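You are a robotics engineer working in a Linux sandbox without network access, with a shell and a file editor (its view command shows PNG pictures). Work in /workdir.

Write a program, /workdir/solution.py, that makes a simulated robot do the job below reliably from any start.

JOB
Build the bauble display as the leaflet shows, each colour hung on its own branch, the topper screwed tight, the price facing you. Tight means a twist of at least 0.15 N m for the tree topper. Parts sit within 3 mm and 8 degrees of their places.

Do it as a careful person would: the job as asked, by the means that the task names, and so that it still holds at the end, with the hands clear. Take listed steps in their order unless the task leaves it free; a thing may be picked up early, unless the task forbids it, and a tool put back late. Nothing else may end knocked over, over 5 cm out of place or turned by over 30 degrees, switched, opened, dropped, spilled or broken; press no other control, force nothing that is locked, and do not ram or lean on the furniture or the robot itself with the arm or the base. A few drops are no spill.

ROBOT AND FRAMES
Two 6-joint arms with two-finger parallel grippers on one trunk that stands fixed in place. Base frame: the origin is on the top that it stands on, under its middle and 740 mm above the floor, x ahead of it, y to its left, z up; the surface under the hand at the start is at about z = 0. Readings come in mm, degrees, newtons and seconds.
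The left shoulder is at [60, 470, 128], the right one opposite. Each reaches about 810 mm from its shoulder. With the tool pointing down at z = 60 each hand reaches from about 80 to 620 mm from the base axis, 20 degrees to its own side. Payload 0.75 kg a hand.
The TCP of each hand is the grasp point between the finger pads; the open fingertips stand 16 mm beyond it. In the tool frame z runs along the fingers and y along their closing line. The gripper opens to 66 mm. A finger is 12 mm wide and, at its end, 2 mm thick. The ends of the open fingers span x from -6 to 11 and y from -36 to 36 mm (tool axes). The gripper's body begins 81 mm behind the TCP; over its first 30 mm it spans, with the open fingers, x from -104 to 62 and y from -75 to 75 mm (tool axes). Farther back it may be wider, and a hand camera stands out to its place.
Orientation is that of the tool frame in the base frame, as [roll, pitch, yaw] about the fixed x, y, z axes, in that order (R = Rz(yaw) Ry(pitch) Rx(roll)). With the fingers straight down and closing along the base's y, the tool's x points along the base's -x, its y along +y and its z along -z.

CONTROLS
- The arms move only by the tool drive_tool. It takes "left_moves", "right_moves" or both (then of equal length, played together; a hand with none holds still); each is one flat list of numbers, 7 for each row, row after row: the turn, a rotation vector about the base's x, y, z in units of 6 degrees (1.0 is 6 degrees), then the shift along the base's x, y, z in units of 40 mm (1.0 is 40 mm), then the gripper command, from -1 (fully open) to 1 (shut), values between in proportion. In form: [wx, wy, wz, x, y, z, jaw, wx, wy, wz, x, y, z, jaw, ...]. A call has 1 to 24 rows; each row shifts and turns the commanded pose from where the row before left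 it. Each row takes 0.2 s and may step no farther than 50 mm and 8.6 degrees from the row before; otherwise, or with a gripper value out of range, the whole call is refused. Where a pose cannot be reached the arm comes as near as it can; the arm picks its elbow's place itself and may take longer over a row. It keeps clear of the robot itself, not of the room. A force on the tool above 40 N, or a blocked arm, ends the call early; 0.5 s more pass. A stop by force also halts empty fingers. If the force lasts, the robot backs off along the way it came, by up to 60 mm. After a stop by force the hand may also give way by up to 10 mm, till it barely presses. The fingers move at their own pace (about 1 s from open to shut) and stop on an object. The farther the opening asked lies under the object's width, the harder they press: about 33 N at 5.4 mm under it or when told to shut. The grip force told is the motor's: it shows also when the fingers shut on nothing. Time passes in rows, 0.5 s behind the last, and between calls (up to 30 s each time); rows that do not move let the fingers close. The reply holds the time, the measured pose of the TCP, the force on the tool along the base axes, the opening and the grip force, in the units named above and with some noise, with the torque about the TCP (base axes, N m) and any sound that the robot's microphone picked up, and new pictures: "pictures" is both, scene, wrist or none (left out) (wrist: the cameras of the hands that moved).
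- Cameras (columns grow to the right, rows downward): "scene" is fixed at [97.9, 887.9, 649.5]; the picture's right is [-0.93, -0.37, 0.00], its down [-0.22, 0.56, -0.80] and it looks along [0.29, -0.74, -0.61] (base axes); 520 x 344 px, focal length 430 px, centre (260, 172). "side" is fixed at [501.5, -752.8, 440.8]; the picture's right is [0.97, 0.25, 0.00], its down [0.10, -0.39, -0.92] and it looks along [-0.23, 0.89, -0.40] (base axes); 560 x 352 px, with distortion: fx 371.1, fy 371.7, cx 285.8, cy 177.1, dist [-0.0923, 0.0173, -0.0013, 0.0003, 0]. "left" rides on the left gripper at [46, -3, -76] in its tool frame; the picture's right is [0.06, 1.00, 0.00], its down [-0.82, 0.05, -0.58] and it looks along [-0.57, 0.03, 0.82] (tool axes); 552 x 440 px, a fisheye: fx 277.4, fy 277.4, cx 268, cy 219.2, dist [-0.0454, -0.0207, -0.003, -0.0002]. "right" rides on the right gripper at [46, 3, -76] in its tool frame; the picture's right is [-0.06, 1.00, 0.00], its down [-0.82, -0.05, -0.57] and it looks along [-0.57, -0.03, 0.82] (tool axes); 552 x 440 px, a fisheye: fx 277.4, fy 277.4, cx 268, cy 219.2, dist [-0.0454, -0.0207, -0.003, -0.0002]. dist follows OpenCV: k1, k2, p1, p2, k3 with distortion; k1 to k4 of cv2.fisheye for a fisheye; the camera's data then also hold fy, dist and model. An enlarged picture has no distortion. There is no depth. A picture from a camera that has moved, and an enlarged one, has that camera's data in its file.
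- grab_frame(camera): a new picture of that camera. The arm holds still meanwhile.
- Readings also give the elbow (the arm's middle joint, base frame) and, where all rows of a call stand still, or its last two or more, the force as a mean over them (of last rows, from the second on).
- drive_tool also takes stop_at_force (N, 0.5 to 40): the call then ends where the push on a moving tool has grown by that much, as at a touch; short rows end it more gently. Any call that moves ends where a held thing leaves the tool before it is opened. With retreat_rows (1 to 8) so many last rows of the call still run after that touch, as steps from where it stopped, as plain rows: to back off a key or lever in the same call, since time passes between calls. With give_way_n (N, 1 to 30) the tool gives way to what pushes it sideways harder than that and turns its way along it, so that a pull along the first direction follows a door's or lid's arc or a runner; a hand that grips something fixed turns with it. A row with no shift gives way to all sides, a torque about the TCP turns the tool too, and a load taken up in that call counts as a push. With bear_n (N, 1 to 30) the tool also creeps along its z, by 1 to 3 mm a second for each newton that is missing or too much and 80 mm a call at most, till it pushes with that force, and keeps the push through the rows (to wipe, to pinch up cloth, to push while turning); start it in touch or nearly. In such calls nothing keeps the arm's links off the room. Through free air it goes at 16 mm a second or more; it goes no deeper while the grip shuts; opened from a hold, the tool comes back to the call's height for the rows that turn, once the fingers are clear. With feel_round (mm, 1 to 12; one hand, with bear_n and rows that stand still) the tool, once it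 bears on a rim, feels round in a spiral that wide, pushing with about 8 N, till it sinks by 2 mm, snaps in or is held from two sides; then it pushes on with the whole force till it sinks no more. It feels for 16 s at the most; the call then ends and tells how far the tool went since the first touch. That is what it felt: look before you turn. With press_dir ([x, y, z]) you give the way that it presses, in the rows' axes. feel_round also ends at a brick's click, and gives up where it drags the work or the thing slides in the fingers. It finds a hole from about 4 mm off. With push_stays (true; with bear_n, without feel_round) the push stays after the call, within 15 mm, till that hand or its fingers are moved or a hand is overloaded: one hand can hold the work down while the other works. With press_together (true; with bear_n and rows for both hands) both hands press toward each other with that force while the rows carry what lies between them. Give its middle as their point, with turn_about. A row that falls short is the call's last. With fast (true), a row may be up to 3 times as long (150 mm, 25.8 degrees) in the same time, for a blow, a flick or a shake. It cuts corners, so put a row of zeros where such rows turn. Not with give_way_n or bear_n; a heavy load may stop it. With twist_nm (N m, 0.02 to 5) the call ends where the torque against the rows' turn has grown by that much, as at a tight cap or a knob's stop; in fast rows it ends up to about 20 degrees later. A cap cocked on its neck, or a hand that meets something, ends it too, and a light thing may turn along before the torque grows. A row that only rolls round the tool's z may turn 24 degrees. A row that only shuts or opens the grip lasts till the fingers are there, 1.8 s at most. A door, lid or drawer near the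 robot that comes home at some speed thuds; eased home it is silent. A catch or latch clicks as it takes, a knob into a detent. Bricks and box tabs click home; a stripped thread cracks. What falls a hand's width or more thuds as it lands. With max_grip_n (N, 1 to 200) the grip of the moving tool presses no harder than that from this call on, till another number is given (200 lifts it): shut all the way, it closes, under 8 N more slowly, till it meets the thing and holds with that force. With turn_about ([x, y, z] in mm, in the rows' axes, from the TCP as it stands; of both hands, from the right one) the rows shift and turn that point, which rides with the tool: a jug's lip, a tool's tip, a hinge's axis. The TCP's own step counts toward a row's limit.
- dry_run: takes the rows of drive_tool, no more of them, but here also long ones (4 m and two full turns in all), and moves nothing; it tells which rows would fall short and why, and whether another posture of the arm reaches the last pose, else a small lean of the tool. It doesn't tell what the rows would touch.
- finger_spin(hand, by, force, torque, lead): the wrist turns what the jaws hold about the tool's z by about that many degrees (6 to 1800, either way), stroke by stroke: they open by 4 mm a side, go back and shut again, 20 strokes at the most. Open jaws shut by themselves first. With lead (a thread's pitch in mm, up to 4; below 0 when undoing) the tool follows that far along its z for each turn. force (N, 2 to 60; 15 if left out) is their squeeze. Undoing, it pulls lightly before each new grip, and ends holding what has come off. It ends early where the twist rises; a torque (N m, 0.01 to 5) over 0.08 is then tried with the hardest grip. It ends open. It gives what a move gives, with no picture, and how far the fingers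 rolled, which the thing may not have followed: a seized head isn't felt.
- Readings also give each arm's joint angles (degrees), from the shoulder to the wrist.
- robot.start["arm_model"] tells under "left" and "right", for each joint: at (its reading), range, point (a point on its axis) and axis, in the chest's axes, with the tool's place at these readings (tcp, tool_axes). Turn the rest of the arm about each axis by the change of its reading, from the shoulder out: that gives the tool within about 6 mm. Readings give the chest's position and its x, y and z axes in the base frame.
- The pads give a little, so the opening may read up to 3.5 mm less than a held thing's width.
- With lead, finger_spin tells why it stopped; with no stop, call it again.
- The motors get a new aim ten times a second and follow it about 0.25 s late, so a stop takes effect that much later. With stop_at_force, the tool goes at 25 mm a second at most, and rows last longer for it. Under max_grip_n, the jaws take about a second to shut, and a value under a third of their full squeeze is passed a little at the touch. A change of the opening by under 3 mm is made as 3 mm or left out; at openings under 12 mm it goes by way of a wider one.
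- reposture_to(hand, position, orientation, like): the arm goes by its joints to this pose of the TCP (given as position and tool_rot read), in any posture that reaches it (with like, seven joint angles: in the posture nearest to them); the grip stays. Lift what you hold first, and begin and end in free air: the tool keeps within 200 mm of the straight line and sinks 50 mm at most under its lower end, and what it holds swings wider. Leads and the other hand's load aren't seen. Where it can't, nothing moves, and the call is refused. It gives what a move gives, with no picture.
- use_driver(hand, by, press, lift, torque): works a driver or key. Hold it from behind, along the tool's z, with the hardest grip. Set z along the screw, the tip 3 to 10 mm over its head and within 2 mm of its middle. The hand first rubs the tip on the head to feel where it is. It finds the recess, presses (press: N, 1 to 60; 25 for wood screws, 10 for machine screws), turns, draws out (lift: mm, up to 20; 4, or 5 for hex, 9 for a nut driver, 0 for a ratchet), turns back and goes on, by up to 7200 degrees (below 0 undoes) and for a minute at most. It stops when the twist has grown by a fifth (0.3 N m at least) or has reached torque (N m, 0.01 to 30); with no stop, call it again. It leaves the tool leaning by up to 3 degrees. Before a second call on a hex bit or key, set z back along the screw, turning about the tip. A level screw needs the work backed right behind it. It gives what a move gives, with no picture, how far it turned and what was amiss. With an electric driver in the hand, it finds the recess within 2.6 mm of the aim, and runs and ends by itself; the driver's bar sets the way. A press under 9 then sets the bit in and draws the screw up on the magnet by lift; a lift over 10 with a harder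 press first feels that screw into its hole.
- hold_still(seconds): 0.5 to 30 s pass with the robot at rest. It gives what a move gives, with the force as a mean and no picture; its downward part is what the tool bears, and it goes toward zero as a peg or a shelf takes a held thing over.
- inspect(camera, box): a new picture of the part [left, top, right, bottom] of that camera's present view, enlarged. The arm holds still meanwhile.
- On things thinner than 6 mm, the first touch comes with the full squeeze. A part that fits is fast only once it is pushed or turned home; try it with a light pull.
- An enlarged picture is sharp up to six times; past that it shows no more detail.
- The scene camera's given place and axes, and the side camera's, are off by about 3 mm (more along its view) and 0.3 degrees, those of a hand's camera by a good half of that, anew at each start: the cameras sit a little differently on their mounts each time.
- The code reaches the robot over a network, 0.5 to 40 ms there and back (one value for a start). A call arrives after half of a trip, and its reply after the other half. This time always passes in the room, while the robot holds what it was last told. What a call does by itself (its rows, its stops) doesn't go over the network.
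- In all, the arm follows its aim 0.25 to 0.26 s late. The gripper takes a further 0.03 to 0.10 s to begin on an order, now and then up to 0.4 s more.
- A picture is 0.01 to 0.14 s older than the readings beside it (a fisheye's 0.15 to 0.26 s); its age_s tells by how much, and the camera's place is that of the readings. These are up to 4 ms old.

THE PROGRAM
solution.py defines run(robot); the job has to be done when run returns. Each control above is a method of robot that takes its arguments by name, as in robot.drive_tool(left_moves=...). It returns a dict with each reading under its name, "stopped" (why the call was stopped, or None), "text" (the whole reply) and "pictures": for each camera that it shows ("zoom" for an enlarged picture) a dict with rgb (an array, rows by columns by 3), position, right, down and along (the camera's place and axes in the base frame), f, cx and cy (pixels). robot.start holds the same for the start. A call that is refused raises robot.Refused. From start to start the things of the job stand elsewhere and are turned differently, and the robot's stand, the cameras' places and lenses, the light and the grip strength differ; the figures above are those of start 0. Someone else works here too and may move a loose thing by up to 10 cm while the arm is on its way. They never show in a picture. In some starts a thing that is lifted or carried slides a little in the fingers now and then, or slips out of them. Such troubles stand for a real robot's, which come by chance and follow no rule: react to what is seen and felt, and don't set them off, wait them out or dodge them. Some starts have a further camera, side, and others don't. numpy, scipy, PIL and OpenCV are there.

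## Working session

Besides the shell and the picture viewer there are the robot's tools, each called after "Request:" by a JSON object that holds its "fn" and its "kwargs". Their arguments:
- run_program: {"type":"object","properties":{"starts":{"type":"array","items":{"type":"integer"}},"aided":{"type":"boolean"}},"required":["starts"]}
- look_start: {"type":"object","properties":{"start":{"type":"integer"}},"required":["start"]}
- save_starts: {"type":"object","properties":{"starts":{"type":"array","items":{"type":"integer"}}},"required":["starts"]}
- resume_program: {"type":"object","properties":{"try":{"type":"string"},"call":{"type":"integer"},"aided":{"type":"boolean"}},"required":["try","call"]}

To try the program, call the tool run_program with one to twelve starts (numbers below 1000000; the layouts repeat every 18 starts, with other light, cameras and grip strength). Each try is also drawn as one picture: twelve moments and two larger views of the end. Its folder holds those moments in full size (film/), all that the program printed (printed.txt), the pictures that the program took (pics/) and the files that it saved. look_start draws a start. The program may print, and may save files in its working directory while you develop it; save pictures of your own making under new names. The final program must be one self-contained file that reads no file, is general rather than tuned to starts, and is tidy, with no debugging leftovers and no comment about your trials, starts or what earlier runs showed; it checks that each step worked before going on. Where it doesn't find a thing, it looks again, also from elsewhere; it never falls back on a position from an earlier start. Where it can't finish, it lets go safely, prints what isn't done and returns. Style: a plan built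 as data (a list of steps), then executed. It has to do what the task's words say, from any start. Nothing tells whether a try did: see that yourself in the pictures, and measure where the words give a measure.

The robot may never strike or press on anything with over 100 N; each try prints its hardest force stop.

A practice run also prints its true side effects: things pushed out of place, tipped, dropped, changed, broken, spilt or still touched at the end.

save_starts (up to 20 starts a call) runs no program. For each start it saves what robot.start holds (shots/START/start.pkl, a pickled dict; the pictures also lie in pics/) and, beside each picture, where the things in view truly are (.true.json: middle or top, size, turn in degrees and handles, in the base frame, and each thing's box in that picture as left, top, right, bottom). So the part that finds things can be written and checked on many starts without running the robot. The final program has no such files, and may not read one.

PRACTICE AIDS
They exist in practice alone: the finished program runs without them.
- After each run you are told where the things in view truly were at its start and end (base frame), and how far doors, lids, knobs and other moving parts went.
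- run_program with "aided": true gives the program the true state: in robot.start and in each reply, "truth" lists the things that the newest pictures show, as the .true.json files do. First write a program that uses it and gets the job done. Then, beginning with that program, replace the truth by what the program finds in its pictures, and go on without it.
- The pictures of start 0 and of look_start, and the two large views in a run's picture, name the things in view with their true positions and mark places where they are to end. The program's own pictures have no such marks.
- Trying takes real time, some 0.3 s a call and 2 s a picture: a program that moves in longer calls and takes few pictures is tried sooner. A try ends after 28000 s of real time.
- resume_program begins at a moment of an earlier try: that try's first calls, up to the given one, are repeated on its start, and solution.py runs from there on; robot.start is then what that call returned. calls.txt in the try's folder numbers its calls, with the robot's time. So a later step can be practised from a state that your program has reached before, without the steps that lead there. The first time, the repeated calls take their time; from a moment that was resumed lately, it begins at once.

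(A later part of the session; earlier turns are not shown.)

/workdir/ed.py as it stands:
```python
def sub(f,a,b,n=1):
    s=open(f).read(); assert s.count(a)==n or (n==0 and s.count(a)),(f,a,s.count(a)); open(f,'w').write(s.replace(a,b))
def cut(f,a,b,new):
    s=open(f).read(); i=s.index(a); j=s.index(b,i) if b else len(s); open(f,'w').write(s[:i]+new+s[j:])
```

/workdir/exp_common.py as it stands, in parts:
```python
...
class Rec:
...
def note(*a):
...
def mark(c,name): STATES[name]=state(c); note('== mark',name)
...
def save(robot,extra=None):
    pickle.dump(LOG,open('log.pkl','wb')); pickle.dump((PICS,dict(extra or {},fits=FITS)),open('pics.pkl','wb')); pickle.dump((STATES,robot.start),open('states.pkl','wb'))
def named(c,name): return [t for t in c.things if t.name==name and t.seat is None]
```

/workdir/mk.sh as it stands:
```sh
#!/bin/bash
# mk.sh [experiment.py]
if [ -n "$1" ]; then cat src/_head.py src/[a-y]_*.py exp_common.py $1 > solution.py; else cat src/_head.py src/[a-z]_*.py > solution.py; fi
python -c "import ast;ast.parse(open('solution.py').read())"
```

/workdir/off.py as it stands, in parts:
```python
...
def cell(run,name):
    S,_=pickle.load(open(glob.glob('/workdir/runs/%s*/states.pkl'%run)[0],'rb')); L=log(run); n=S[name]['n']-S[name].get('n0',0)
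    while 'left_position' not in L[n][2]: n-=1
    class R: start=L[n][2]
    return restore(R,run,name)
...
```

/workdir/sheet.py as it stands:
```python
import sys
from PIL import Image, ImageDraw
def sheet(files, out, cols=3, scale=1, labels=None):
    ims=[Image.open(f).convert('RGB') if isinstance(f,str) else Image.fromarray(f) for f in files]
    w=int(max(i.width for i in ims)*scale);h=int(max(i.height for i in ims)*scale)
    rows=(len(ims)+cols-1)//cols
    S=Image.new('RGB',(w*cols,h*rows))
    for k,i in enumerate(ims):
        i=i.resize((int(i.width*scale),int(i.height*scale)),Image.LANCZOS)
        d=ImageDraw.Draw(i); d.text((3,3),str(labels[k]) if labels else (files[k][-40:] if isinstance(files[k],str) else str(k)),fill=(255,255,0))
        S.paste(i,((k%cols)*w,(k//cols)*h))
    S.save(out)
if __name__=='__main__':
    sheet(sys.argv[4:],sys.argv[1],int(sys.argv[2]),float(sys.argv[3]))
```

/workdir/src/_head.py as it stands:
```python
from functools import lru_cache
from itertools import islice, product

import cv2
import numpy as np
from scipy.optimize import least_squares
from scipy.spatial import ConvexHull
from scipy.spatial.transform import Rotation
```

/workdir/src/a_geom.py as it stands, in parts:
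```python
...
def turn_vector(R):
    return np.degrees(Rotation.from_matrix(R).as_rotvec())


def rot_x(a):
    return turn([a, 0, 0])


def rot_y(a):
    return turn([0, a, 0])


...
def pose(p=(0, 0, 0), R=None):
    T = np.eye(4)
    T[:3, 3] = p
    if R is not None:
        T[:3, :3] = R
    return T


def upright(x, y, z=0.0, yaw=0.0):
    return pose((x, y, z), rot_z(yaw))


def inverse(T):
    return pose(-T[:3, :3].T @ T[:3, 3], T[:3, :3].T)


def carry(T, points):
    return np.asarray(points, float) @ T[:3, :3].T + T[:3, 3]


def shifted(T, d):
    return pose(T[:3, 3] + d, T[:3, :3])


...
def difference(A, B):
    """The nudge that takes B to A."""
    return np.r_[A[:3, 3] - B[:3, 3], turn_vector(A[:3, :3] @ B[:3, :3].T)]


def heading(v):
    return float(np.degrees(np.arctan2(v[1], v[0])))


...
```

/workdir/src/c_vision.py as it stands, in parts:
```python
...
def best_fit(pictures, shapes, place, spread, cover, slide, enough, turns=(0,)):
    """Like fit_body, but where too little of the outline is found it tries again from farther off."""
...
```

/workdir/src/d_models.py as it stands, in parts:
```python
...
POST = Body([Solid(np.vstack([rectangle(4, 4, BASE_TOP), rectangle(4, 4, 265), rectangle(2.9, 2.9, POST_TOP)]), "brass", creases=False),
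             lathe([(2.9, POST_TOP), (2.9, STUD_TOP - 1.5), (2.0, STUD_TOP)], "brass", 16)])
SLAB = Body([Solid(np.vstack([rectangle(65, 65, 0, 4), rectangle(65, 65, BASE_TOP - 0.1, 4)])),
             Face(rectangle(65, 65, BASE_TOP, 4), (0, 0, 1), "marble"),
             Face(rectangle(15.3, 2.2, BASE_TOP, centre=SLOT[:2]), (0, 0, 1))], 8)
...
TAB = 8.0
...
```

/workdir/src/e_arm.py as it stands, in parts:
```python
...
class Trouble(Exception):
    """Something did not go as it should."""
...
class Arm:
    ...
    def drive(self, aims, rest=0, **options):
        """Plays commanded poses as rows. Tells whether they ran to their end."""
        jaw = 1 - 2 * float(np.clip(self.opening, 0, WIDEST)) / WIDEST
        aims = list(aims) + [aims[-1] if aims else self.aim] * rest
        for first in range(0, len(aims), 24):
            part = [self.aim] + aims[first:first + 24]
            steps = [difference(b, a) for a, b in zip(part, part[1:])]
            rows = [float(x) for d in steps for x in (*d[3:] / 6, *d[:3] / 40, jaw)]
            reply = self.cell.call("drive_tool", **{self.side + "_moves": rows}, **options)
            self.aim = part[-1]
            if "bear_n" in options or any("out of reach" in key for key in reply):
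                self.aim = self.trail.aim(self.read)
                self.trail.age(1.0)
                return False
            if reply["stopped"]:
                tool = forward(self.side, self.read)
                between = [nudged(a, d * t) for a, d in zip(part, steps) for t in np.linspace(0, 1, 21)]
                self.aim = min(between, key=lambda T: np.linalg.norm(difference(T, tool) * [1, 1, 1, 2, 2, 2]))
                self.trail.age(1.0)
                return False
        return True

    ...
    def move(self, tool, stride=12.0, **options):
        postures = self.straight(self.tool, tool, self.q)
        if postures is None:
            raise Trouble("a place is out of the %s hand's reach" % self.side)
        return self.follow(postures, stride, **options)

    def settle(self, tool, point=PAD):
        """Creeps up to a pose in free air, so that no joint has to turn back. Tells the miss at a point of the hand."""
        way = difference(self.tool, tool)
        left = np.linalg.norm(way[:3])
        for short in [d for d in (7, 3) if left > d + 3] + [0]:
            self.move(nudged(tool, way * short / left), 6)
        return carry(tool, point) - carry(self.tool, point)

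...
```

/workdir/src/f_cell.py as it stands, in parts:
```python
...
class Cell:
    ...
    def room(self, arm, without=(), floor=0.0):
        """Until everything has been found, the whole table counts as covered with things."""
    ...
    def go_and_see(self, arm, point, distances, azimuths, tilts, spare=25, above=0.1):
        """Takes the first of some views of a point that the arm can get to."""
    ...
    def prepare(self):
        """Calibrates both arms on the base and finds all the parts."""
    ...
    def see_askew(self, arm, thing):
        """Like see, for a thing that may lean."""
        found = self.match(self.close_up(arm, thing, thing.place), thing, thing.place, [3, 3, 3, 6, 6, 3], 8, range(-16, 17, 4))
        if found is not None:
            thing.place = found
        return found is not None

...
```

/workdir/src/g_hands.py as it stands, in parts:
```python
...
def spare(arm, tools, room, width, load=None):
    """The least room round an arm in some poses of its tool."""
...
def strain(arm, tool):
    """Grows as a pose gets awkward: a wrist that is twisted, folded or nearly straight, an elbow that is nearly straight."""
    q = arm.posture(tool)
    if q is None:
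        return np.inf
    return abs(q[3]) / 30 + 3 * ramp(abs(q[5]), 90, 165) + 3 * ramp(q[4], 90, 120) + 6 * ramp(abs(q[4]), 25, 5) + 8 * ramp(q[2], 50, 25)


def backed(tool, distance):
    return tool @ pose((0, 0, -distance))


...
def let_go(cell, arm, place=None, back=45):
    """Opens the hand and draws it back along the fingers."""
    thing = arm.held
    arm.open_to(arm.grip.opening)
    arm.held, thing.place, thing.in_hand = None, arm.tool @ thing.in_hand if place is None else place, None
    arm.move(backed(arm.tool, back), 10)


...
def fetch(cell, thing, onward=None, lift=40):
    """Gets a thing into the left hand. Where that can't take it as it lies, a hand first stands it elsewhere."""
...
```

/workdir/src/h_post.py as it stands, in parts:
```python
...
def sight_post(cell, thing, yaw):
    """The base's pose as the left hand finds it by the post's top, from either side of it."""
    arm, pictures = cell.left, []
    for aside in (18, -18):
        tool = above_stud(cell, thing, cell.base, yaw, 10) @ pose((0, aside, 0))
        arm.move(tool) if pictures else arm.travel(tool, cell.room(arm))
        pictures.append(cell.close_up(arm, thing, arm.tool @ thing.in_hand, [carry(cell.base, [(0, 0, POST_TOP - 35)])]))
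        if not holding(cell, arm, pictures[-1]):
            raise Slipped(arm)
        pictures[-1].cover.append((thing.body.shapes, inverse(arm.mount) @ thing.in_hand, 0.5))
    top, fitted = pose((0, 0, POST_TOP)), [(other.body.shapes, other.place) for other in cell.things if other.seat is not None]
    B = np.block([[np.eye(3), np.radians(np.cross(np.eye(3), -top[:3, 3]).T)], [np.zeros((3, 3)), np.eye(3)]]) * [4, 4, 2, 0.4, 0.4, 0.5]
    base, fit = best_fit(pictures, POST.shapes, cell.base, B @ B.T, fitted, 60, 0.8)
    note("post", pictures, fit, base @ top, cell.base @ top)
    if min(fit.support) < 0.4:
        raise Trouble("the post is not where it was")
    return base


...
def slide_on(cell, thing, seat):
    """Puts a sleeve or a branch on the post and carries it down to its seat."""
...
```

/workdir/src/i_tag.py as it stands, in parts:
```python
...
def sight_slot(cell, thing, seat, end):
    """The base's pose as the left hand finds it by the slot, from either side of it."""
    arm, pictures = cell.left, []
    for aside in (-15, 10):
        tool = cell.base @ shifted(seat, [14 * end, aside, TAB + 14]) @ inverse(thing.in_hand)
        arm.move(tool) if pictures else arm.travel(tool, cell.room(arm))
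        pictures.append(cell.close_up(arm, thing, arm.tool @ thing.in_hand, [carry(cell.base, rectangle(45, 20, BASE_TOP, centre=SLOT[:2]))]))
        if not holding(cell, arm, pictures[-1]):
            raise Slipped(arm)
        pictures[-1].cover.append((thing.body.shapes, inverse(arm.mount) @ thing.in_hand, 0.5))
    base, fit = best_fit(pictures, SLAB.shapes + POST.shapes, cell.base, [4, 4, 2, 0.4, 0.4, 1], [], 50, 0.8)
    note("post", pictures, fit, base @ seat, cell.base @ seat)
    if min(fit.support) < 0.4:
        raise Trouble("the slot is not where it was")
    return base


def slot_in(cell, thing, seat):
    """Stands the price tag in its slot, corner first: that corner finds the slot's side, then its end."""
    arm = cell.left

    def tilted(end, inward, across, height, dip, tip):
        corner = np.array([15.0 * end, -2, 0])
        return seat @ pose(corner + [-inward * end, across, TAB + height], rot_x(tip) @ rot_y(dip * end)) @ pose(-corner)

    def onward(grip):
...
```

```bash
cd /workdir && cat runs/021*/notes.txt | head -80 && cat ov.py off.py dry.py ed.py && ls runs runs/021*
```

```text
95 match price tag pic2 sup 0.79/136 [-0.0 0.2 1.3 1.3 -1.4 0.2]
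98 match price tag pic3 sup 0.82/134 [0.1 0.4 0.1 0.5 -0.8 0.3]
98 post pic2,3 sup 0.80/264,0.70/464 [-2.6 -0.4 -1.4 -0.0 0.1 0.1]
98 trial 0
99   tab [4.0 0.0 10.0 7.0 0.0] [3.8 -0.6 10.8] [-0.1 6.8 0.2] 
101   tab [] [4.0 0.2 2.0] [0.1 7.0 -0.1] 
102   tab [] [2.3 0.2 -5.6] [1.5 7.9 -0.4] stopped in row 2 (left hand): it sank and bears again, or is held from two sides; the commanded pose is now the measured one
102 [-2.0 -1.0 -4.7]
103   tab [-2.5 0.2 -5.6 7.0 1.0] [-0.6 0.8 -1.4] [0.9 6.8 0.4] 
104   tab [-1.6 0.8 -4.9 7.0 0.0] [-3.5 2.6 1.4] [0.5 6.3 0.1] 
105   tab [-3.5 2.6 -10.5 0.0 0.0] [-4.1 5.8 1.8] [1.0 -0.9 0.3] 
109 match price tag pic4 sup 0.72/130 [0.5 1.0 4.4 2.7 -2.6 -0.0]
112 match price tag pic5 sup 0.77/120 [0.2 0.6 -0.0 1.0 -1.3 -0.0]
112 post pic4,5 sup 0.81/292,0.98/409 [-2.4 -0.3 -1.2 -0.1 0.1 0.1]
112 trial 1
113   tab [4.0 0.0 10.0 7.0 0.0] [3.3 -0.0 10.0] [0.2 6.7 0.1] 
115   tab [] [4.4 1.0 3.7] [6.9 7.0 0.3] 
116   tab [4.0 2.2 -2.0 7.0 7.0] [4.6 0.4 0.3] [7.1 7.1 0.2] 
117   tab [4.0 -3.0 -1.2 7.0 7.0] [4.1 -0.2 1.0] [7.7 6.9 0.2] 
118   tab [4.0 -0.2 -3.2 7.0 4.0] [4.2 0.4 0.4] [4.6 7.1 0.1] 
119   tab [4.0 -4.0 -1.2 7.0 7.0] [3.9 -0.3 0.7] [7.6 6.8 0.2] 
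120   tab [4.0 -0.3 -3.2 7.0 4.0] [4.0 0.3 0.4] [4.3 6.8 0.4] 
121   tab [4.0 -5.0 -1.2 7.0 7.0] [4.1 -0.3 0.8] [7.9 7.1 0.2] 
122   tab [4.0 -0.3 -3.2 7.0 4.0] [4.4 0.3 0.6] [4.6 6.9 0.4] 
123   tab [-2.5 0.3 0.6 7.0 1.0] [0.3 0.2 1.1] [0.9 7.5 0.3] 
124   tab [-0.7 0.2 -2.4 7.0 0.0] [1.0 0.4 -1.3] [-0.1 7.1 0.2] 
125   tab [1.0 0.4 -10.5 0.0 0.0] [0.8 0.2 -4.8] [0.4 -0.2 -0.1] 
129 match price tag pic6 sup 0.74/119 [-0.2 0.1 -0.2 0.1 -0.7 0.0]
132 match price tag pic7 sup 0.72/123 [-0.1 0.3 1.5 -2.0 0.8 -0.1]
132 post pic6,7 sup 0.99/250,0.98/435 [-2.3 -0.3 -0.9 0.0 0.1 0.0]
132 trial 2
133   tab [4.0 0.0 10.0 7.0 0.0] [3.8 0.5 10.9] [0.2 6.8 -0.1] 
135   tab [] [4.4 0.5 2.8] [0.0 7.0 -0.1] 
136   tab [] [4.4 -0.2 -1.1] [1.0 7.6 -0.3] stopped in row 2 (left hand): it sank and bears again, or is held from two sides; the commanded pose is now the measured one
136 [-1.1 -0.2 -2.3]
137   tab [-2.5 -0.2 -1.1 7.0 1.0] [-0.1 0.4 0.8] [1.1 7.3 0.1] 
138   tab [-1.1 0.4 -2.7 7.0 0.0] [-0.9 0.6 2.9] [0.2 7.1 0.4] 
139   tab [-0.9 0.6 -10.5 0.0 0.0] [-1.5 1.5 5.6] [1.0 -0.1 0.2] 
143 match price tag pic8 sup 0.67/124 [0.6 1.3 2.5 1.6 -2.0 -0.3]
146 match price tag pic9 sup 0.62/127 [-0.1 0.3 0.7 -1.2 0.1 -0.3]
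146 post pic8,9 sup 0.92/273,0.99/390 [-2.5 -0.2 -0.9 -0.1 0.1 0.2]
146 trial 3
147   tab [4.0 0.0 10.0 7.0 0.0] [4.0 -1.5 9.6] [-0.3 6.8 0.0] 
149   tab [] [3.6 0.0 6.9] [7.2 6.8 0.5] 
150   tab [4.0 2.2 -2.0 7.0 7.0] [3.8 0.2 2.3] [7.0 7.1 0.4] 
151   tab [4.0 -3.0 0.8 7.0 7.0] [3.4 -0.2 2.2] [7.6 7.0 -0.2] 
152   tab [4.0 -0.2 -1.2 7.0 4.0] [3.8 0.2 2.0] [4.4 7.0 0.1] 
153   tab [4.0 -4.0 0.8 7.0 7.0] [3.5 -0.3 2.3] [7.9 6.8 -0.1] 
154   tab [4.0 -0.3 -1.2 7.0 4.0] [3.4 0.4 2.0] [4.4 6.8 0.1] 
155   tab [4.0 -5.0 0.8 7.0 7.0] [3.6 -0.4 2.1] [7.7 7.1 -0.2] 
156   tab [4.0 -0.4 -1.2 7.0 4.0] [3.5 0.2 1.6] [4.3 6.9 -0.0] 
157   tab [-2.5 0.2 1.6 7.0 1.0] [1.1 0.8 2.4] [0.9 7.7 0.1] 
158   tab [0.1 0.8 -1.1 7.0 0.0] [1.2 0.7 2.2] [0.3 7.3 -0.1] 
159   tab [1.2 0.7 -10.5 0.0 0.0] [1.5 0.9 0.7] [0.9 0.1 -0.1] 
# ov.py RUN out idx... : pictures with their fitted outlines
from dev import *
import cv2
from sheet import sheet
P,X=pickle.load(open(glob.glob(f'/workdir/runs/{sys.argv[1]}*/pics.pkl')[0],'rb'))
ims=[]; idx=[int(i) for i in sys.argv[2:]]
for i in idx:
    im=np.clip(P[i][0]['rgb']/P[i][1]*1.25,0,255).astype(np.uint8).copy()
    if not os.environ.get('RAW'):
      for k,uv,found in X['fits']:
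        if k==i:
            for (u,v),f in zip(uv,found): cv2.circle(im,(int(u*16),int(v*16)),12,(0,255,255) if f else (255,0,255),-1,cv2.LINE_AA,4)
    ims.append(im)
n=len(ims); sheet(ims,'v/a.png',min(n,3 if n<=6 else 4),float(os.environ.get('S',0.8 if n<=6 else 0.65)),idx)
# offline cell from a mark: c=cell(run,mark)
from dev import *
exec(compile(open('/workdir/solution.py').read().replace("NOTES=open('notes.txt','w')","NOTES=sys.stdout"),'solution.py','exec'))
np.set_printoptions(precision=1,suppress=True,linewidth=200)
def cell(run,name):
    S,_=pickle.load(open(glob.glob('/workdir/runs/%s*/states.pkl'%run)[0],'rb')); L=log(run); n=S[name]['n']-S[name].get('n0',0)
    while 'left_position' not in L[n][2]: n-=1
    class R: start=L[n][2]
    return restore(R,run,name)
TREE=[('price tag',upright(0,-48,22)),('long sleeve',upright(0,0,67.5)),('longest branch',upright(0,0,112)),('short sleeve',upright(0,0,137)),('long branch',upright(0,0,162,90)),('short sleeve',upright(0,0,187)),('short branch',upright(0,0,212)),('short sleeve',upright(0,0,237)),('shortest branch',upright(0,0,262,90)),('topper',upright(0,0,269))]
def staged(k,n):
    LAY=pickle.load(open('/workdir/layouts.pkl','rb'))
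    class R: start=pickle.load(open(f'/workdir/shots/{k}/start.pkl','rb'))
    c=Cell(R); c.base=LAY[k][0]; c.surveyed=True
    for t,p in zip(c.things,LAY[k][1]): t.place=p
    for a in (c.left,c.right): a.read=a.posture(PARKED[a.side])
    for name,seat in TREE[:n]:
        t=named(c,name)[0]; t.seat=seat; t.place=c.base@seat
    return c
def why(c,arm,tool,width,without=(),load=None):
    q=arm.posture(tool)
    if q is None: return 'unreachable'
    out={}
    for nm,cl in [(t.name+str(i),t.body.cloud_at(t.place)) for i,t in enumerate(c.things) if t.place is not None and t not in without]+[('post',POST.cloud_at(c.base)),('slab',SLAB.cloud_at(c.base)),('leaflet',LEAFLET.cloud),('trunk',TRUNK.cloud)]:
        out[nm+'/f']=fingers(round(width)).gap(tool,cl); out[nm+'/p']=PALM.gap(tool,cl)-5
        out[nm+'/l']=min((l.distance(cl[:,:3])-cl[:,3]).min()-15 for l in limbs(arm.side,q))
        if load: out[nm+'/load']=load[0].gap(tool@load[1],cl)
    return [(k,round(v,1)) for k,v in sorted(out.items(),key=lambda kv:kv[1])[:2]]
# dry.py [layouts]: kinematic run of solution.py with perfect perception
import time,json,sys,pickle,traceback,os
from mock import Mock
LAY=pickle.load(open('layouts.pkl','rb'))
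def go(k):
    G={}; exec(compile(open('solution.py').read(),'solution.py','exec'),G); np=G['np']; G['save']=lambda *x:0
    class F: support=[1,1]; counts=[99,99]; information=np.eye(6); x=0
    base,places=LAY[k]; m=Mock(k,G); C=G['Cell']; A=G['Arm']; out=[]; cells=[]
    C.base_in=lambda s,p:base; G['fit_body']=lambda p,sh,pl,*a,**o:(pl,F); A.calibrate_mount=lambda s:F; A.zoom=lambda s,*a,**k:type('P',(),dict(cover=[],camera=s.tool@s.mount,f=500))()
    C.cover=lambda *a,**k:[]; C.calibrate=lambda *a:0
    if not os.environ.get('FULL'): C.survey=lambda *a:[]
    def rec(pics,things,**k):
        for t,p in zip(things,places):
            if t.place is None and t.in_hand is None: t.place,t.score=p,1
    G['recognise']=rec; G['note']=lambda *a:out.append(a) if a[0]=='dry' else 0; G['mark']=lambda *a:0
    cl=A.close
    def close(s,*f):
        cl(s,*f); tip=G['carry'](s.tool,G['PAD']); ts=[t for t in s.cell.things if t.place is not None]
        t=s.held or min(ts,key=lambda t:t.body.gap(t.place,np.r_[tip,0][None])); m.span[s.side]=max(0,s.grip.span-1); s.drive([],1)
    A.close=close
    G['print']=lambda *a,**k:out.append(a); G['traceback']=type('T',(),dict(format_exc=lambda:traceback.format_exc()[-int(os.environ.get('TB',70)):],print_exc=staticmethod(lambda file=None:out.append((traceback.format_exc()[-int(os.environ.get('TB',70)):],))))); t=time.time()
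    try: G['run'](m)
    except Exception: out.append((traceback.format_exc()[-600:],))
    return f"{k} calls {m.calls} rows {m.rows} {time.time()-t:.0f}s "+' | '.join(' '.join(str(x) for x in a if str(x)!='dry') for a in out if not str(a[0]).startswith('lon('))
if __name__=='__main__':
    from multiprocessing import Pool
    for r in Pool(2).imap(go,list(map(int,sys.argv[1:])) or range(18)): print(r,flush=True)
def sub(f,a,b,n=1):
    s=open(f).read(); assert s.count(a)==n or (n==0 and s.count(a)),(f,a,s.count(a)); open(f,'w').write(s.replace(a,b))
def cut(f,a,b,new):
    s=open(f).read(); i=s.index(a); j=s.index(b,i) if b else len(s); open(f,'w').write(s[:i]+new+s[j:])
runs:
002_start13
003_start13
004_start13
005_start0
006_start0
006_start13
006_start5
007_start13
008_start0
008_start6
009_start0
009_start6
010_start0
010_start6
011_start0
012_start0
013_start0
014_start0
015_start0
016_start0
017_start0
018_start0
019_start0
019_start16
019_start2
020_start16
021_start16

runs/021_start16:
calls.txt
film
film.png
log.pkl
notes.txt
pics
pics.pkl
printed.txt
solution.py
states.pkl
```

View /workdir/start0/pics/000_scene.png

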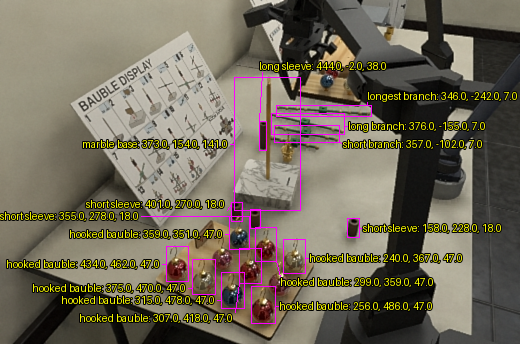

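```bash
cd /workdir && cat > p.py <<'EOF'
from ed import *
cut('src/i_tag.py','def slot_in(',None,'''def feel_into_slot(arm, seat, end, inward, across):
    """Works the held tag's tab into the slot, corner first: that corner finds the slot's side, then its end.

    Tells whether the tab went home.
    """
    corner = np.array([15.0 * end, -2, 0])

    def tool(along, across, height, dip, tip):
        return seat @ pose(corner + [-along * end, across, TAB + height], rot_x(tip) @ rot_y(dip * end)) @ pose(-corner) @ inverse(arm.held.in_hand)

    def press(*numbers):
        arm.move(tool(*numbers), 1.5, free=False)
        now = inverse(seat) @ arm.tool @ arm.held.in_hand
        note("  tab", np.array(numbers, float), (carry(now, corner) - corner - (0, 0, TAB)) * (-end, 1, 1), turn_vector(now[:3, :3]))
        return (carry(now, corner) - corner - (0, 0, TAB)) * (-end, 1, 1)

    arm.move(tool(inward, across, 12, 7, 7), 8)
    arm.settle(tool(inward, across, 3, 7, 7))
    _, y, z = press(inward, across, -2.5, 7, 7)
    _, y, z = press(inward, -2.5, z - 1.5, 7, 7)
    _, y, z = press(inward, y, z - 4, 7, 3)
    x, y, z = press(-2.5, y, z - 0.5, 7, 1)
    x, y, z = press(x - 1, y, z - 3.5, 6, 0)
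    x, y, z = press(x - 0.5, y, z - 3.5, 2, 0)
    return press(x, y, max(z - 4, -TAB - 3), 0, 0)[2] < 3 - TAB


def slot_in(cell, thing, seat):
    """Stands the price tag in its slot."""
    arm = cell.left

    def onward(grip):
        tools = [cell.base @ seat @ pose((0, 0, 3), rot_x(lean) @ rot_y(lean * np.sign(grip.tool[0, 3]))) @ grip.tool for lean in (0, 7)]
        return spare(arm, tools + [backed(tools[0], 45), shifted(tools[0], [0, 0, 30])], cell.room(arm), grip.opening) - strain(arm, tools[0])

    fetch(cell, thing, onward)
    end = np.sign(arm.grip.tool[0, 3])
    for inward, across in ((4, 1.2), (4, 2.5), (6, 0)):
        base = sight_slot(cell, thing, seat, end)
        mark(cell, "slot")
        if feel_into_slot(arm, base @ seat, end, inward, across):
            break
        arm.move(shifted(arm.tool, [0, 0, 18]), 4, free=False)
    else:
        raise Trouble("the price tag does not go into its slot")
    let_go(cell, arm, base @ seat)
    front = heading(base[:3, 1]) + np.array([0, -15, 15, -30, 30])
    if not cell.go_and_see(arm, carry(thing.place, (0, 0, 20)), (180, 210, 240), front, (20, 10), 12, 0.2) or not cell.see_askew(arm, thing):
        raise Trouble("the price tag is not in its slot")
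    miss = difference(thing.place, cell.base @ seat)
    note("tag", miss)
    if abs(miss[2]) > 2.5 or np.linalg.norm(miss[3:]) > 5:
        raise Trouble("the price tag stands askew")
    thing.seat, thing.place = seat, cell.base @ seat
''')
sub('src/e_arm.py','''            if "bear_n" in options or any("out of reach" in key for key in reply):''','''            if any("out of reach" in key for key in reply):''')
EOF
python p.py && cat e6.py && ./mk.sh e6.py
```

```text
def run(robot):
    robot=Rec(robot)
    try:
        c=Cell(robot); c.prepare()
        mark(c,'ready')
        slot_in(c,named(c,'price tag')[0],upright(0,-48,22)); mark(c,'tag')
    except Exception: print(traceback.format_exc()[-500:])
    finally: save(robot)
```

Request:
{"fn": "run_program", "kwargs": {"starts": [0,2,5,9]}}

```text
start 0: the program ran to its end; ended at 158 s after 108 calls; force stops 0; side effects: none; picture: runs/022_start0/film.png
truly, at the start (base frame, mm): marble base middle [373.0, 154.0, 141.0], turned -82.0 degrees; long sleeve middle [444.0, -2.0, 38.0], turned -101.0 degrees; longest branch middle [346.0, -242.0, 7.0], turned 13.0 degrees; hooked bauble middle [256.0, 486.0, 47.0], turned -98.0 degrees; hooked bauble middle [307.0, 418.0, 47.0], turned -98.0 degrees; hooked bauble middle [299.0, 359.0, 47.0], turned -98.0 degrees; hooked bauble middle [434.0, 462.0, 47.0], turned -98.0 degrees; short sleeve middle [158.0, 228.0, 18.0], turned -79.0 degrees; long branch middle [376.0, -155.0, 7.0], turned -4.0 degrees; hooked bauble middle [240.0, 367.0, 47.0], turned -98.0 degrees; hooked bauble middle [375.0, 470.0, 47.0], turned -98.0 degrees; short sleeve middle [355.0, 278.0, 18.0], turned -93.0 degrees; short branch middle [357.0, -102.0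, 7.0], turned -1.0 degrees; hooked bauble middle [315.0, 478.0, 47.0], turned -98.0 degrees; hooked bauble middle [359.0, 351.0, 47.0], turned -98.0 degrees; short sleeve middle [401.0, 270.0, 18.0], turned -54.0 degrees
truly, at the end (base frame, mm): marble base middle [373.0, 154.0, 141.0], turned -82.0 degrees; long sleeve middle [444.0, -2.0, 38.0], turned -101.0 degrees; longest branch middle [346.0, -242.0, 7.0], turned 13.0 degrees; hooked bauble middle [256.0, 486.0, 47.0], turned -98.0 degrees; hooked bauble middle [307.0, 419.0, 47.0], turned -98.0 degrees; hooked bauble middle [299.0, 359.0, 47.0], turned -98.0 degrees; hooked bauble middle [434.0, 462.0, 47.0], turned -98.0 degrees; short sleeve middle [158.0, 228.0, 18.0], turned -79.0 degrees; long branch middle [376.0, -155.0, 7.0], turned -4.0 degrees; hooked bauble middle [239.0, 367.0, 47.0], turned -98.0 degrees; hooked bauble middle [375.0, 470.0, 47.0], turned -98.0 degrees; short sleeve middle [355.0, 278.0, 18.0], turned -93.0 degrees; short branch middle [357.0, -102.0, 7.0], turned -1.0 degrees; hooked bauble middle [315.0, 478.0, 47.0], turned -98.0 degrees; hooked bauble middle [358.0, 351.0, 47.0], turned -98.0 degrees; short sleeve middle [401.0, 270.0, 18.0], turned -54.0 degrees

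start 2: the program ran to its end; ended at 157 s after 108 calls; force stops 0; side effects: none; picture: runs/022_start2/film.png
truly, at the start (base frame, mm): marble base middle [393.0, 161.0, 141.0], turned -107.0 degrees; long sleeve middle [467.0, -25.0, 38.0], turned -104.0 degrees; longest branch middle [420.0, -227.0, 7.0], turned 10.0 degrees; hooked bauble middle [292.0, 482.0, 47.0], turned -88.0 degrees; hooked bauble middle [354.0, 424.0, 47.0], turned -88.0 degrees; hooked bauble middle [357.0, 364.0, 47.0], turned -88.0 degrees; hooked bauble middle [472.0, 489.0, 47.0], turned -88.0 degrees; short sleeve middle [185.0, 187.0, 18.0], turned -74.0 degrees; long branch middle [341.0, -160.0, 7.0], turned 0.0 degrees; hooked bauble middle [297.0, 362.0, 47.0], turned -88.0 degrees; hooked bauble middle [412.0, 486.0, 47.0], turned -88.0 degrees; short sleeve middle [261.0, 171.0, 18.0], turned -120.0 degrees; short branch middle [440.0, -108.0, 7.0], turned -2.0 degrees; hooked bauble middle [352.0, 484.0, 47.0], turned -88.0 degrees; hooked bauble middle [416.0, 367.0, 47.0], turned -88.0 degrees; short sleeve middle [267.0, 274.0, 18.0], turned -111.0 degrees
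truly, at the end (base frame, mm): marble base middle [393.0, 161.0, 141.0], turned -107.0 degrees; long sleeve middle [467.0, -25.0, 38.0], turned -104.0 degrees; longest branch middle [420.0, -227.0, 7.0], turned 10.0 degrees; hooked bauble middle [292.0, 482.0, 47.0], turned -88.0 degrees; hooked bauble middle [354.0, 424.0, 47.0], turned -88.0 degrees; hooked bauble middle [357.0, 364.0, 47.0], turned -88.0 degrees; hooked bauble middle [472.0, 489.0, 47.0], turned -88.0 degrees; short sleeve middle [185.0, 187.0, 18.0], turned -74.0 degrees; long branch middle [341.0, -160.0, 7.0], turned 0.0 degrees; hooked bauble middle [297.0, 362.0, 47.0], turned -88.0 degrees; hooked bauble middle [412.0, 486.0, 47.0], turned -88.0 degrees; short sleeve middle [261.0, 171.0, 18.0], turned -120.0 degrees; short branch middle [440.0, -108.0, 7.0], turned -2.0 degrees; hooked bauble middle [352.0, 484.0, 47.0], turned -88.0 degrees; hooked bauble middle [416.0, 367.0, 47.0], turned -88.0 degrees; short sleeve middle [267.0, 274.0, 18.0], turned -111.0 degrees

start 5: the program ran to its end; ended at 151 s after 107 calls; force stops 0; side effects: none; picture: runs/022_start5/film.png
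truly, at the start (base frame, mm): marble base middle [382.0, 138.0, 141.0], turned -85.0 degrees; long sleeve middle [379.0, 25.0, 38.0], turned -63.0 degrees; longest branch middle [291.0, -253.0, 7.0], turned 12.0 degrees; hooked bauble middle [254.0, 455.0, 47.0], turned -89.0 degrees; hooked bauble middle [316.0, 396.0, 47.0], turned -89.0 degrees; hooked bauble middle [317.0, 336.0, 47.0], turned -89.0 degrees; hooked bauble middle [434.0, 459.0, 47.0], turned -89.0 degrees; short sleeve middle [165.0, 170.0, 18.0], turned -74.0 degrees; long branch middle [297.0, -165.0, 7.0], turned -7.0 degrees; hooked bauble middle [257.0, 335.0, 47.0], turned -89.0 degrees; hooked bauble middle [374.0, 458.0, 47.0], turned -89.0 degrees; short sleeve middle [257.0, 269.0, 18.0], turned -110.0 degrees; short branch middle [389.0, -106.0, 7.0], turned 0.0 degrees; hooked bauble middle [314.0, 456.0, 47.0], turned -89.0 degrees; hooked bauble middle [377.0, 338.0, 47.0], turned -89.0 degrees; short sleeve middle [342.0, 247.0, 18.0], turned -82.0 degrees
truly, at the end (base frame, mm): marble base middle [382.0, 138.0, 141.0], turned -85.0 degrees; long sleeve middle [379.0, 25.0, 38.0], turned -63.0 degrees; longest branch middle [291.0, -253.0, 7.0], turned 12.0 degrees; hooked bauble middle [254.0, 455.0, 47.0], turned -89.0 degrees; hooked bauble middle [315.0, 397.0, 47.0], turned -89.0 degrees; hooked bauble middle [317.0, 337.0, 47.0], turned -89.0 degrees; hooked bauble middle [434.0, 460.0, 47.0], turned -89.0 degrees; short sleeve middle [165.0, 170.0, 18.0], turned -74.0 degrees; long branch middle [297.0, -165.0, 7.0], turned -7.0 degrees; hooked bauble middle [257.0, 335.0, 47.0], turned -89.0 degrees; hooked bauble middle [374.0, 458.0, 47.0], turned -89.0 degrees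; short sleeve middle [257.0, 269.0, 18.0], turned -110.0 degrees; short branch middle [389.0, -106.0, 7.0], turned 0.0 degrees; hooked bauble middle [314.0, 457.0, 47.0], turned -89.0 degrees; hooked bauble middle [377.0, 338.0, 47.0], turned -89.0 degrees; short sleeve middle [342.0, 247.0, 18.0], turned -82.0 degrees

start 9: the program ran to its end; ended at 126 s after 91 calls; force stops 0; side effects: dtree price is still touched; picture: runs/022_start9/film.png
truly, at the start (base frame, mm): marble base middle [356.0, 136.0, 141.0], turned -94.0 degrees; long sleeve middle [446.0, -6.0, 38.0], turned -89.0 degrees; longest branch middle [407.0, -261.0, 7.0], turned 5.0 degrees; hooked bauble middle [278.0, 467.0, 47.0], turned -94.0 degrees; hooked bauble middle [333.0, 403.0, 47.0], turned -94.0 degrees; hooked bauble middle [328.0, 343.0, 47.0], turned -94.0 degrees; hooked bauble middle [457.0, 453.0, 47.0], turned -94.0 degrees; short sleeve middle [194.0, 213.0, 18.0], turned -110.0 degrees; long branch middle [315.0, -177.0, 7.0], turned -10.0 degrees; hooked bauble middle [269.0, 348.0, 47.0], turned -94.0 degrees; hooked bauble middle [398.0, 458.0, 47.0], turned -94.0 degrees; short sleeve middle [192.0, 168.0, 18.0], turned -110.0 degrees; short branch middle [360.0, -91.0, 7.0], turned 1.0 degrees; hooked bauble middle [338.0, 463.0, 47.0], turned -94.0 degrees; hooked bauble middle [388.0, 338.0, 47.0], turned -94.0 degrees; short sleeve middle [287.0, 267.0, 18.0], turned -86.0 degrees
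truly, at the end (base frame, mm): marble base middle [356.0, 136.0, 141.0], turned -94.0 degrees; long sleeve middle [446.0, -6.0, 38.0], turned -89.0 degrees; longest branch middle [407.0, -261.0, 7.0], turned 5.0 degrees; hooked bauble middle [278.0, 467.0, 47.0], turned -94.0 degrees; hooked bauble middle [333.0, 403.0, 47.0], turned -94.0 degrees; hooked bauble middle [328.0, 343.0, 47.0], turned -94.0 degrees; hooked bauble middle [457.0, 453.0, 47.0], turned -94.0 degrees; short sleeve middle [194.0, 213.0, 18.0], turned -110.0 degrees; long branch middle [315.0, -177.0, 7.0], turned -10.0 degrees; hooked bauble middle [269.0, 348.0, 47.0], turned -94.0 degrees; hooked bauble middle [398.0, 458.0, 47.0], turned -94.0 degrees; short sleeve middle [192.0, 168.0, 18.0], turned -110.0 degrees; short branch middle [360.0, -91.0, 7.0], turned 1.0 degrees; hooked bauble middle [338.0, 463.0, 47.0], turned -94.0 degrees; hooked bauble middle [388.0, 338.0, 47.0], turned -94.0 degrees; short sleeve middle [287.0, 267.0, 18.0], turned -86.0 degrees
Traceback (most recent call last):
  File "solution.py", line 1663, in run
    slot_in(c,named(c,'price tag')[0],upright(0,-48,22)); mark(c,'tag')
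    ~~~~~~~^^^^^^^^^^^^^^^^^^^^^^^^^^^^^^^^^^^^^^^^^^^^^
  File "solution.py", line 1590, in slot_in
    base = sight_slot(cell, thing, seat, end)
  File "solution.py", line 1548, in sight_slot
    raise Trouble("the slot is not where it was")
<run_path>.Trouble: the slot is not where it was
```

```bash
cd /workdir && for s in 0 2 5 9; do echo "-- $s"; cat runs/022_start$s/notes.txt; done
```

```text
-- 0
66 == mark ready
70 match price tag pic23 sup 0.76/176 [-1.0 -0.1 -0.0 -0.1 0.0 -0.2]
73 match price tag pic24 sup 0.84/194 [0.0 -0.1 -0.5 -0.0 -0.0 -0.0]
78 take price tag [0.5 -0.1 0.6] 2.7
81 match price tag pic25 sup 0.82/182 [-0.1 0.5 0.6 0.6 -0.4 0.2]
88 match price tag pic26 sup 0.89/152 [-0.1 0.6 -0.2 0.3 0.0 0.1]
91 match price tag pic27 sup 0.90/158 [0.0 -0.1 -0.0 -0.2 -0.1 0.1]
91 post pic26,27 sup 0.82/211,0.70/492 [-0.9 -0.1 -0.8 0.1 -0.1 0.0]
91 == mark slot
95   tab [4.0 1.2 -2.5 7.0 7.0] [4.0 0.9 -1.6] [6.8 6.9 0.5]
96   tab [4.0 -2.5 -3.1 7.0 7.0] [4.3 0.5 -0.8] [7.4 6.8 0.8]
97   tab [4.0 0.5 -4.8 7.0 3.0] [4.2 0.3 -1.5] [3.0 7.0 0.1]
98   tab [-2.5 0.3 -2.0 7.0 1.0] [0.6 0.3 -2.3] [0.7 7.7 0.0]
99   tab [-0.4 0.3 -5.8 6.0 0.0] [0.6 0.8 -5.3] [-0.2 6.0 0.1]
100   tab [0.1 0.8 -8.8 2.0 0.0] [0.5 0.4 -8.3] [-0.3 2.2 0.0]
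101   tab [0.5 0.4 -11.0 0.0 0.0] [0.0 0.5 -8.5] [0.1 0.2 -0.1]
108 match price tag pic28 sup 0.98/122 [1.1 0.3 0.7 -0.5 0.4 -0.1]
108 tag [0.2 0.2 -0.1 -0.4 0.3 -0.1]
108 == mark tag
-- 2
67 == mark ready
72 match price tag pic23 sup 0.98/181 [-1.6 0.8 0.1 0.0 0.0 0.2]
75 match price tag pic24 sup 0.76/198 [-0.1 0.1 0.0 -0.0 0.0 0.0]
80 take price tag [-0.1 0.4 1.3] 2.9
83 match price tag pic25 sup 0.66/164 [0.2 -1.3 0.6 -2.7 0.3 0.0]
88 match price tag pic26 sup 0.69/124 [-0.2 -0.9 0.1 -1.6 0.7 0.1]
91 match price tag pic27 sup 0.70/125 [-0.1 -0.7 0.2 -1.3 0.6 0.2]
91 post pic26,27 sup 0.82/244,0.91/537 [-0.4 1.0 -0.6 -0.1 0.1 -0.1]
91 == mark slot
95   tab [4.0 1.2 -2.5 7.0 7.0] [4.6 1.1 0.5] [7.2 -7.1 -0.7]
96   tab [4.0 -2.5 -1.0 7.0 7.0] [4.8 -1.6 0.9] [7.1 -7.4 -0.4]
97   tab [4.0 -1.6 -3.1 7.0 3.0] [2.6 -0.3 -2.0] [3.3 -7.0 -0.2]
98   tab [-2.5 -0.3 -2.5 7.0 1.0] [2.6 -0.3 -1.1] [1.1 -7.3 -0.4]
99   tab [1.6 -0.3 -4.6 6.0 0.0] [2.5 -0.3 -3.7] [0.1 -6.3 -0.1]
100   tab [2.0 -0.3 -7.2 2.0 0.0] [2.1 0.0 -6.3] [-0.1 -2.2 -0.1]
101   tab [2.1 0.0 -10.3 0.0 0.0] [1.9 -0.0 -6.9] [0.0 -0.3 -0.1]
108 match price tag pic28 sup 0.97/137 [0.3 -0.8 0.3 -0.2 0.3 -0.2]
108 tag [-0.1 0.2 -0.3 -0.3 0.3 -0.2]
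108 == mark tag
-- 5
65 == mark ready
69 match price tag pic23 sup 0.82/186 [-0.4 -0.8 1.9 0.0 0.0 -0.1]
72 match price tag pic24 sup 0.82/198 [0.2 -0.1 -0.1 0.0 -0.0 0.0]
77 take price tag [-0.4 -0.0 -0.2] 3.1
80 match price tag pic25 sup 0.90/162 [0.2 0.9 0.6 0.9 0.2 -0.2]
87 match price tag pic26 sup 0.90/139 [0.1 0.7 -0.2 0.5 0.3 -0.2]
90 match price tag pic27 sup 0.91/137 [0.2 0.1 0.1 0.3 0.3 -0.2]
90 post pic26,27 sup 0.83/226,0.72/456 [1.0 -0.8 0.9 0.0 0.2 0.1]
90 == mark slot
94   tab [4.0 1.2 -2.5 7.0 7.0] [4.3 0.2 -1.7] [6.9 7.2 0.4]
95   tab [4.0 -2.5 -3.2 7.0 7.0] [3.7 -0.3 -1.7] [7.2 6.9 0.6]
96   tab [4.0 -0.3 -5.7 7.0 3.0] [2.8 -0.1 -1.6] [3.3 6.6 0.2]
97   tab [-2.5 -0.1 -2.1 7.0 1.0] [0.8 0.1 -2.5] [0.4 7.7 0.2]
98   tab [-0.2 0.1 -6.0 6.0 0.0] [0.7 0.0 -4.3] [-0.5 6.1 0.1]
99   tab [0.2 0.0 -7.8 2.0 0.0] [0.8 0.1 -7.9] [-0.2 2.1 0.1]
100   tab [0.8 0.1 -11.0 0.0 0.0] [0.5 0.1 -8.8] [-0.2 0.2 0.0]
107 match price tag pic28 sup 0.96/134 [-0.5 0.6 -0.8 -0.2 0.5 0.2]
107 tag [0.5 -0.2 0.1 -0.1 0.7 0.3]
107 == mark tag
-- 9
66 == mark ready
70 match price tag pic23 sup 0.87/186 [-0.4 -0.2 2.9 0.1 -0.0 -0.0]
73 match price tag pic24 sup 0.97/196 [0.0 -0.2 -0.2 -0.0 -0.0 -0.0]
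78 take price tag [-0.1 0.7 -0.0] 2.7
81 match price tag pic25 sup 0.79/171 [0.1 0.4 0.3 1.0 0.1 0.0]
88 match price tag pic26 sup 0.80/147 [-0.0 0.3 -0.4 0.3 -0.1 0.0]
91 match price tag pic27 sup 0.77/142 [-0.0 0.1 0.1 0.3 -0.1 0.0]
91 post pic26,27 sup 0.36/233,0.71/494 [0.0 0.5 0.8 0.5 -0.2 0.1]
```

```bash
cd /workdir && S=0.9 python ov.py 022_start9 26 27
```

```text
(no output)
```

View /workdir/v/a.png

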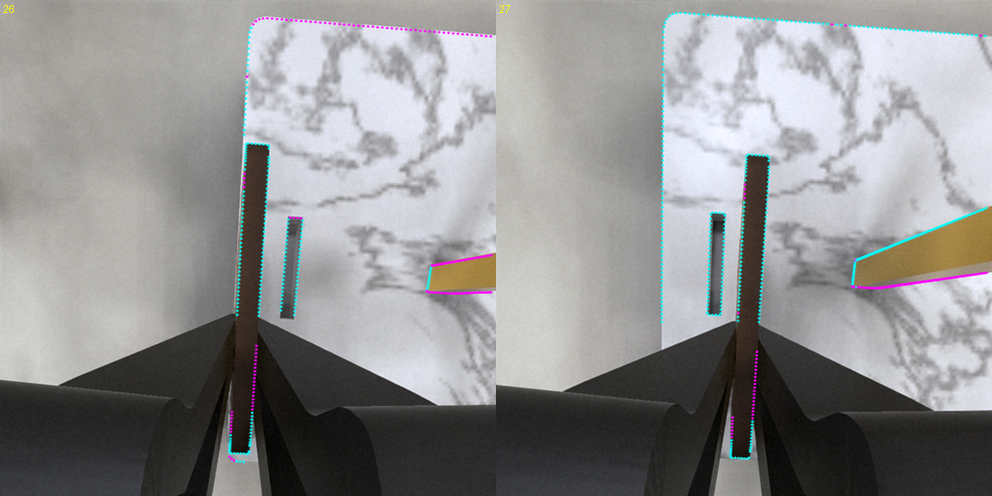

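```bash
cd /workdir && cat > p.py <<'EOF'
from ed import *
sub('src/i_tag.py','best_fit(pictures, SLAB.shapes + POST.shapes, cell.base, [4, 4, 2, 0.4, 0.4, 1], [], 50, 0.8)','best_fit(pictures, SLAB.shapes, cell.base, [4, 4, 2, 0.4, 0.4, 1], [(POST.shapes, cell.base)], 50, 0.8)')
sub('src/i_tag.py','if min(fit.support) < 0.4:','if np.mean(fit.support) < 0.45:')
sub('src/h_post.py','if min(fit.support) < 0.4:','if np.mean(fit.support) < 0.45:')
EOF
python p.py && cat > e8.py <<'EOF'
def run(robot):
    robot=Rec(robot)
    try:
        c=Cell(robot); c.prepare()
        mark(c,'ready')
        slot_in(c,named(c,'price tag')[0],upright(0,-48,22)); mark(c,'tag')
        for k,(n,z,yaw) in enumerate([('long sleeve',67.5,0),('longest branch',112,0),('short sleeve',137,0),('long branch',162,90),('short sleeve',187,0),('short branch',212,0),('short sleeve',237,0),('shortest branch',262,90)]):
            slide_on(c,named(c,n)[0],upright(0,0,z,yaw)); mark(c,'p%d'%k)
        fetch(c,named(c,'topper')[0]); mark(c,'topper')
    except Exception: print(traceback.format_exc()[-500:])
    finally: save(robot)
EOF
./mk.sh e8.py
```

```text
(no output)
```

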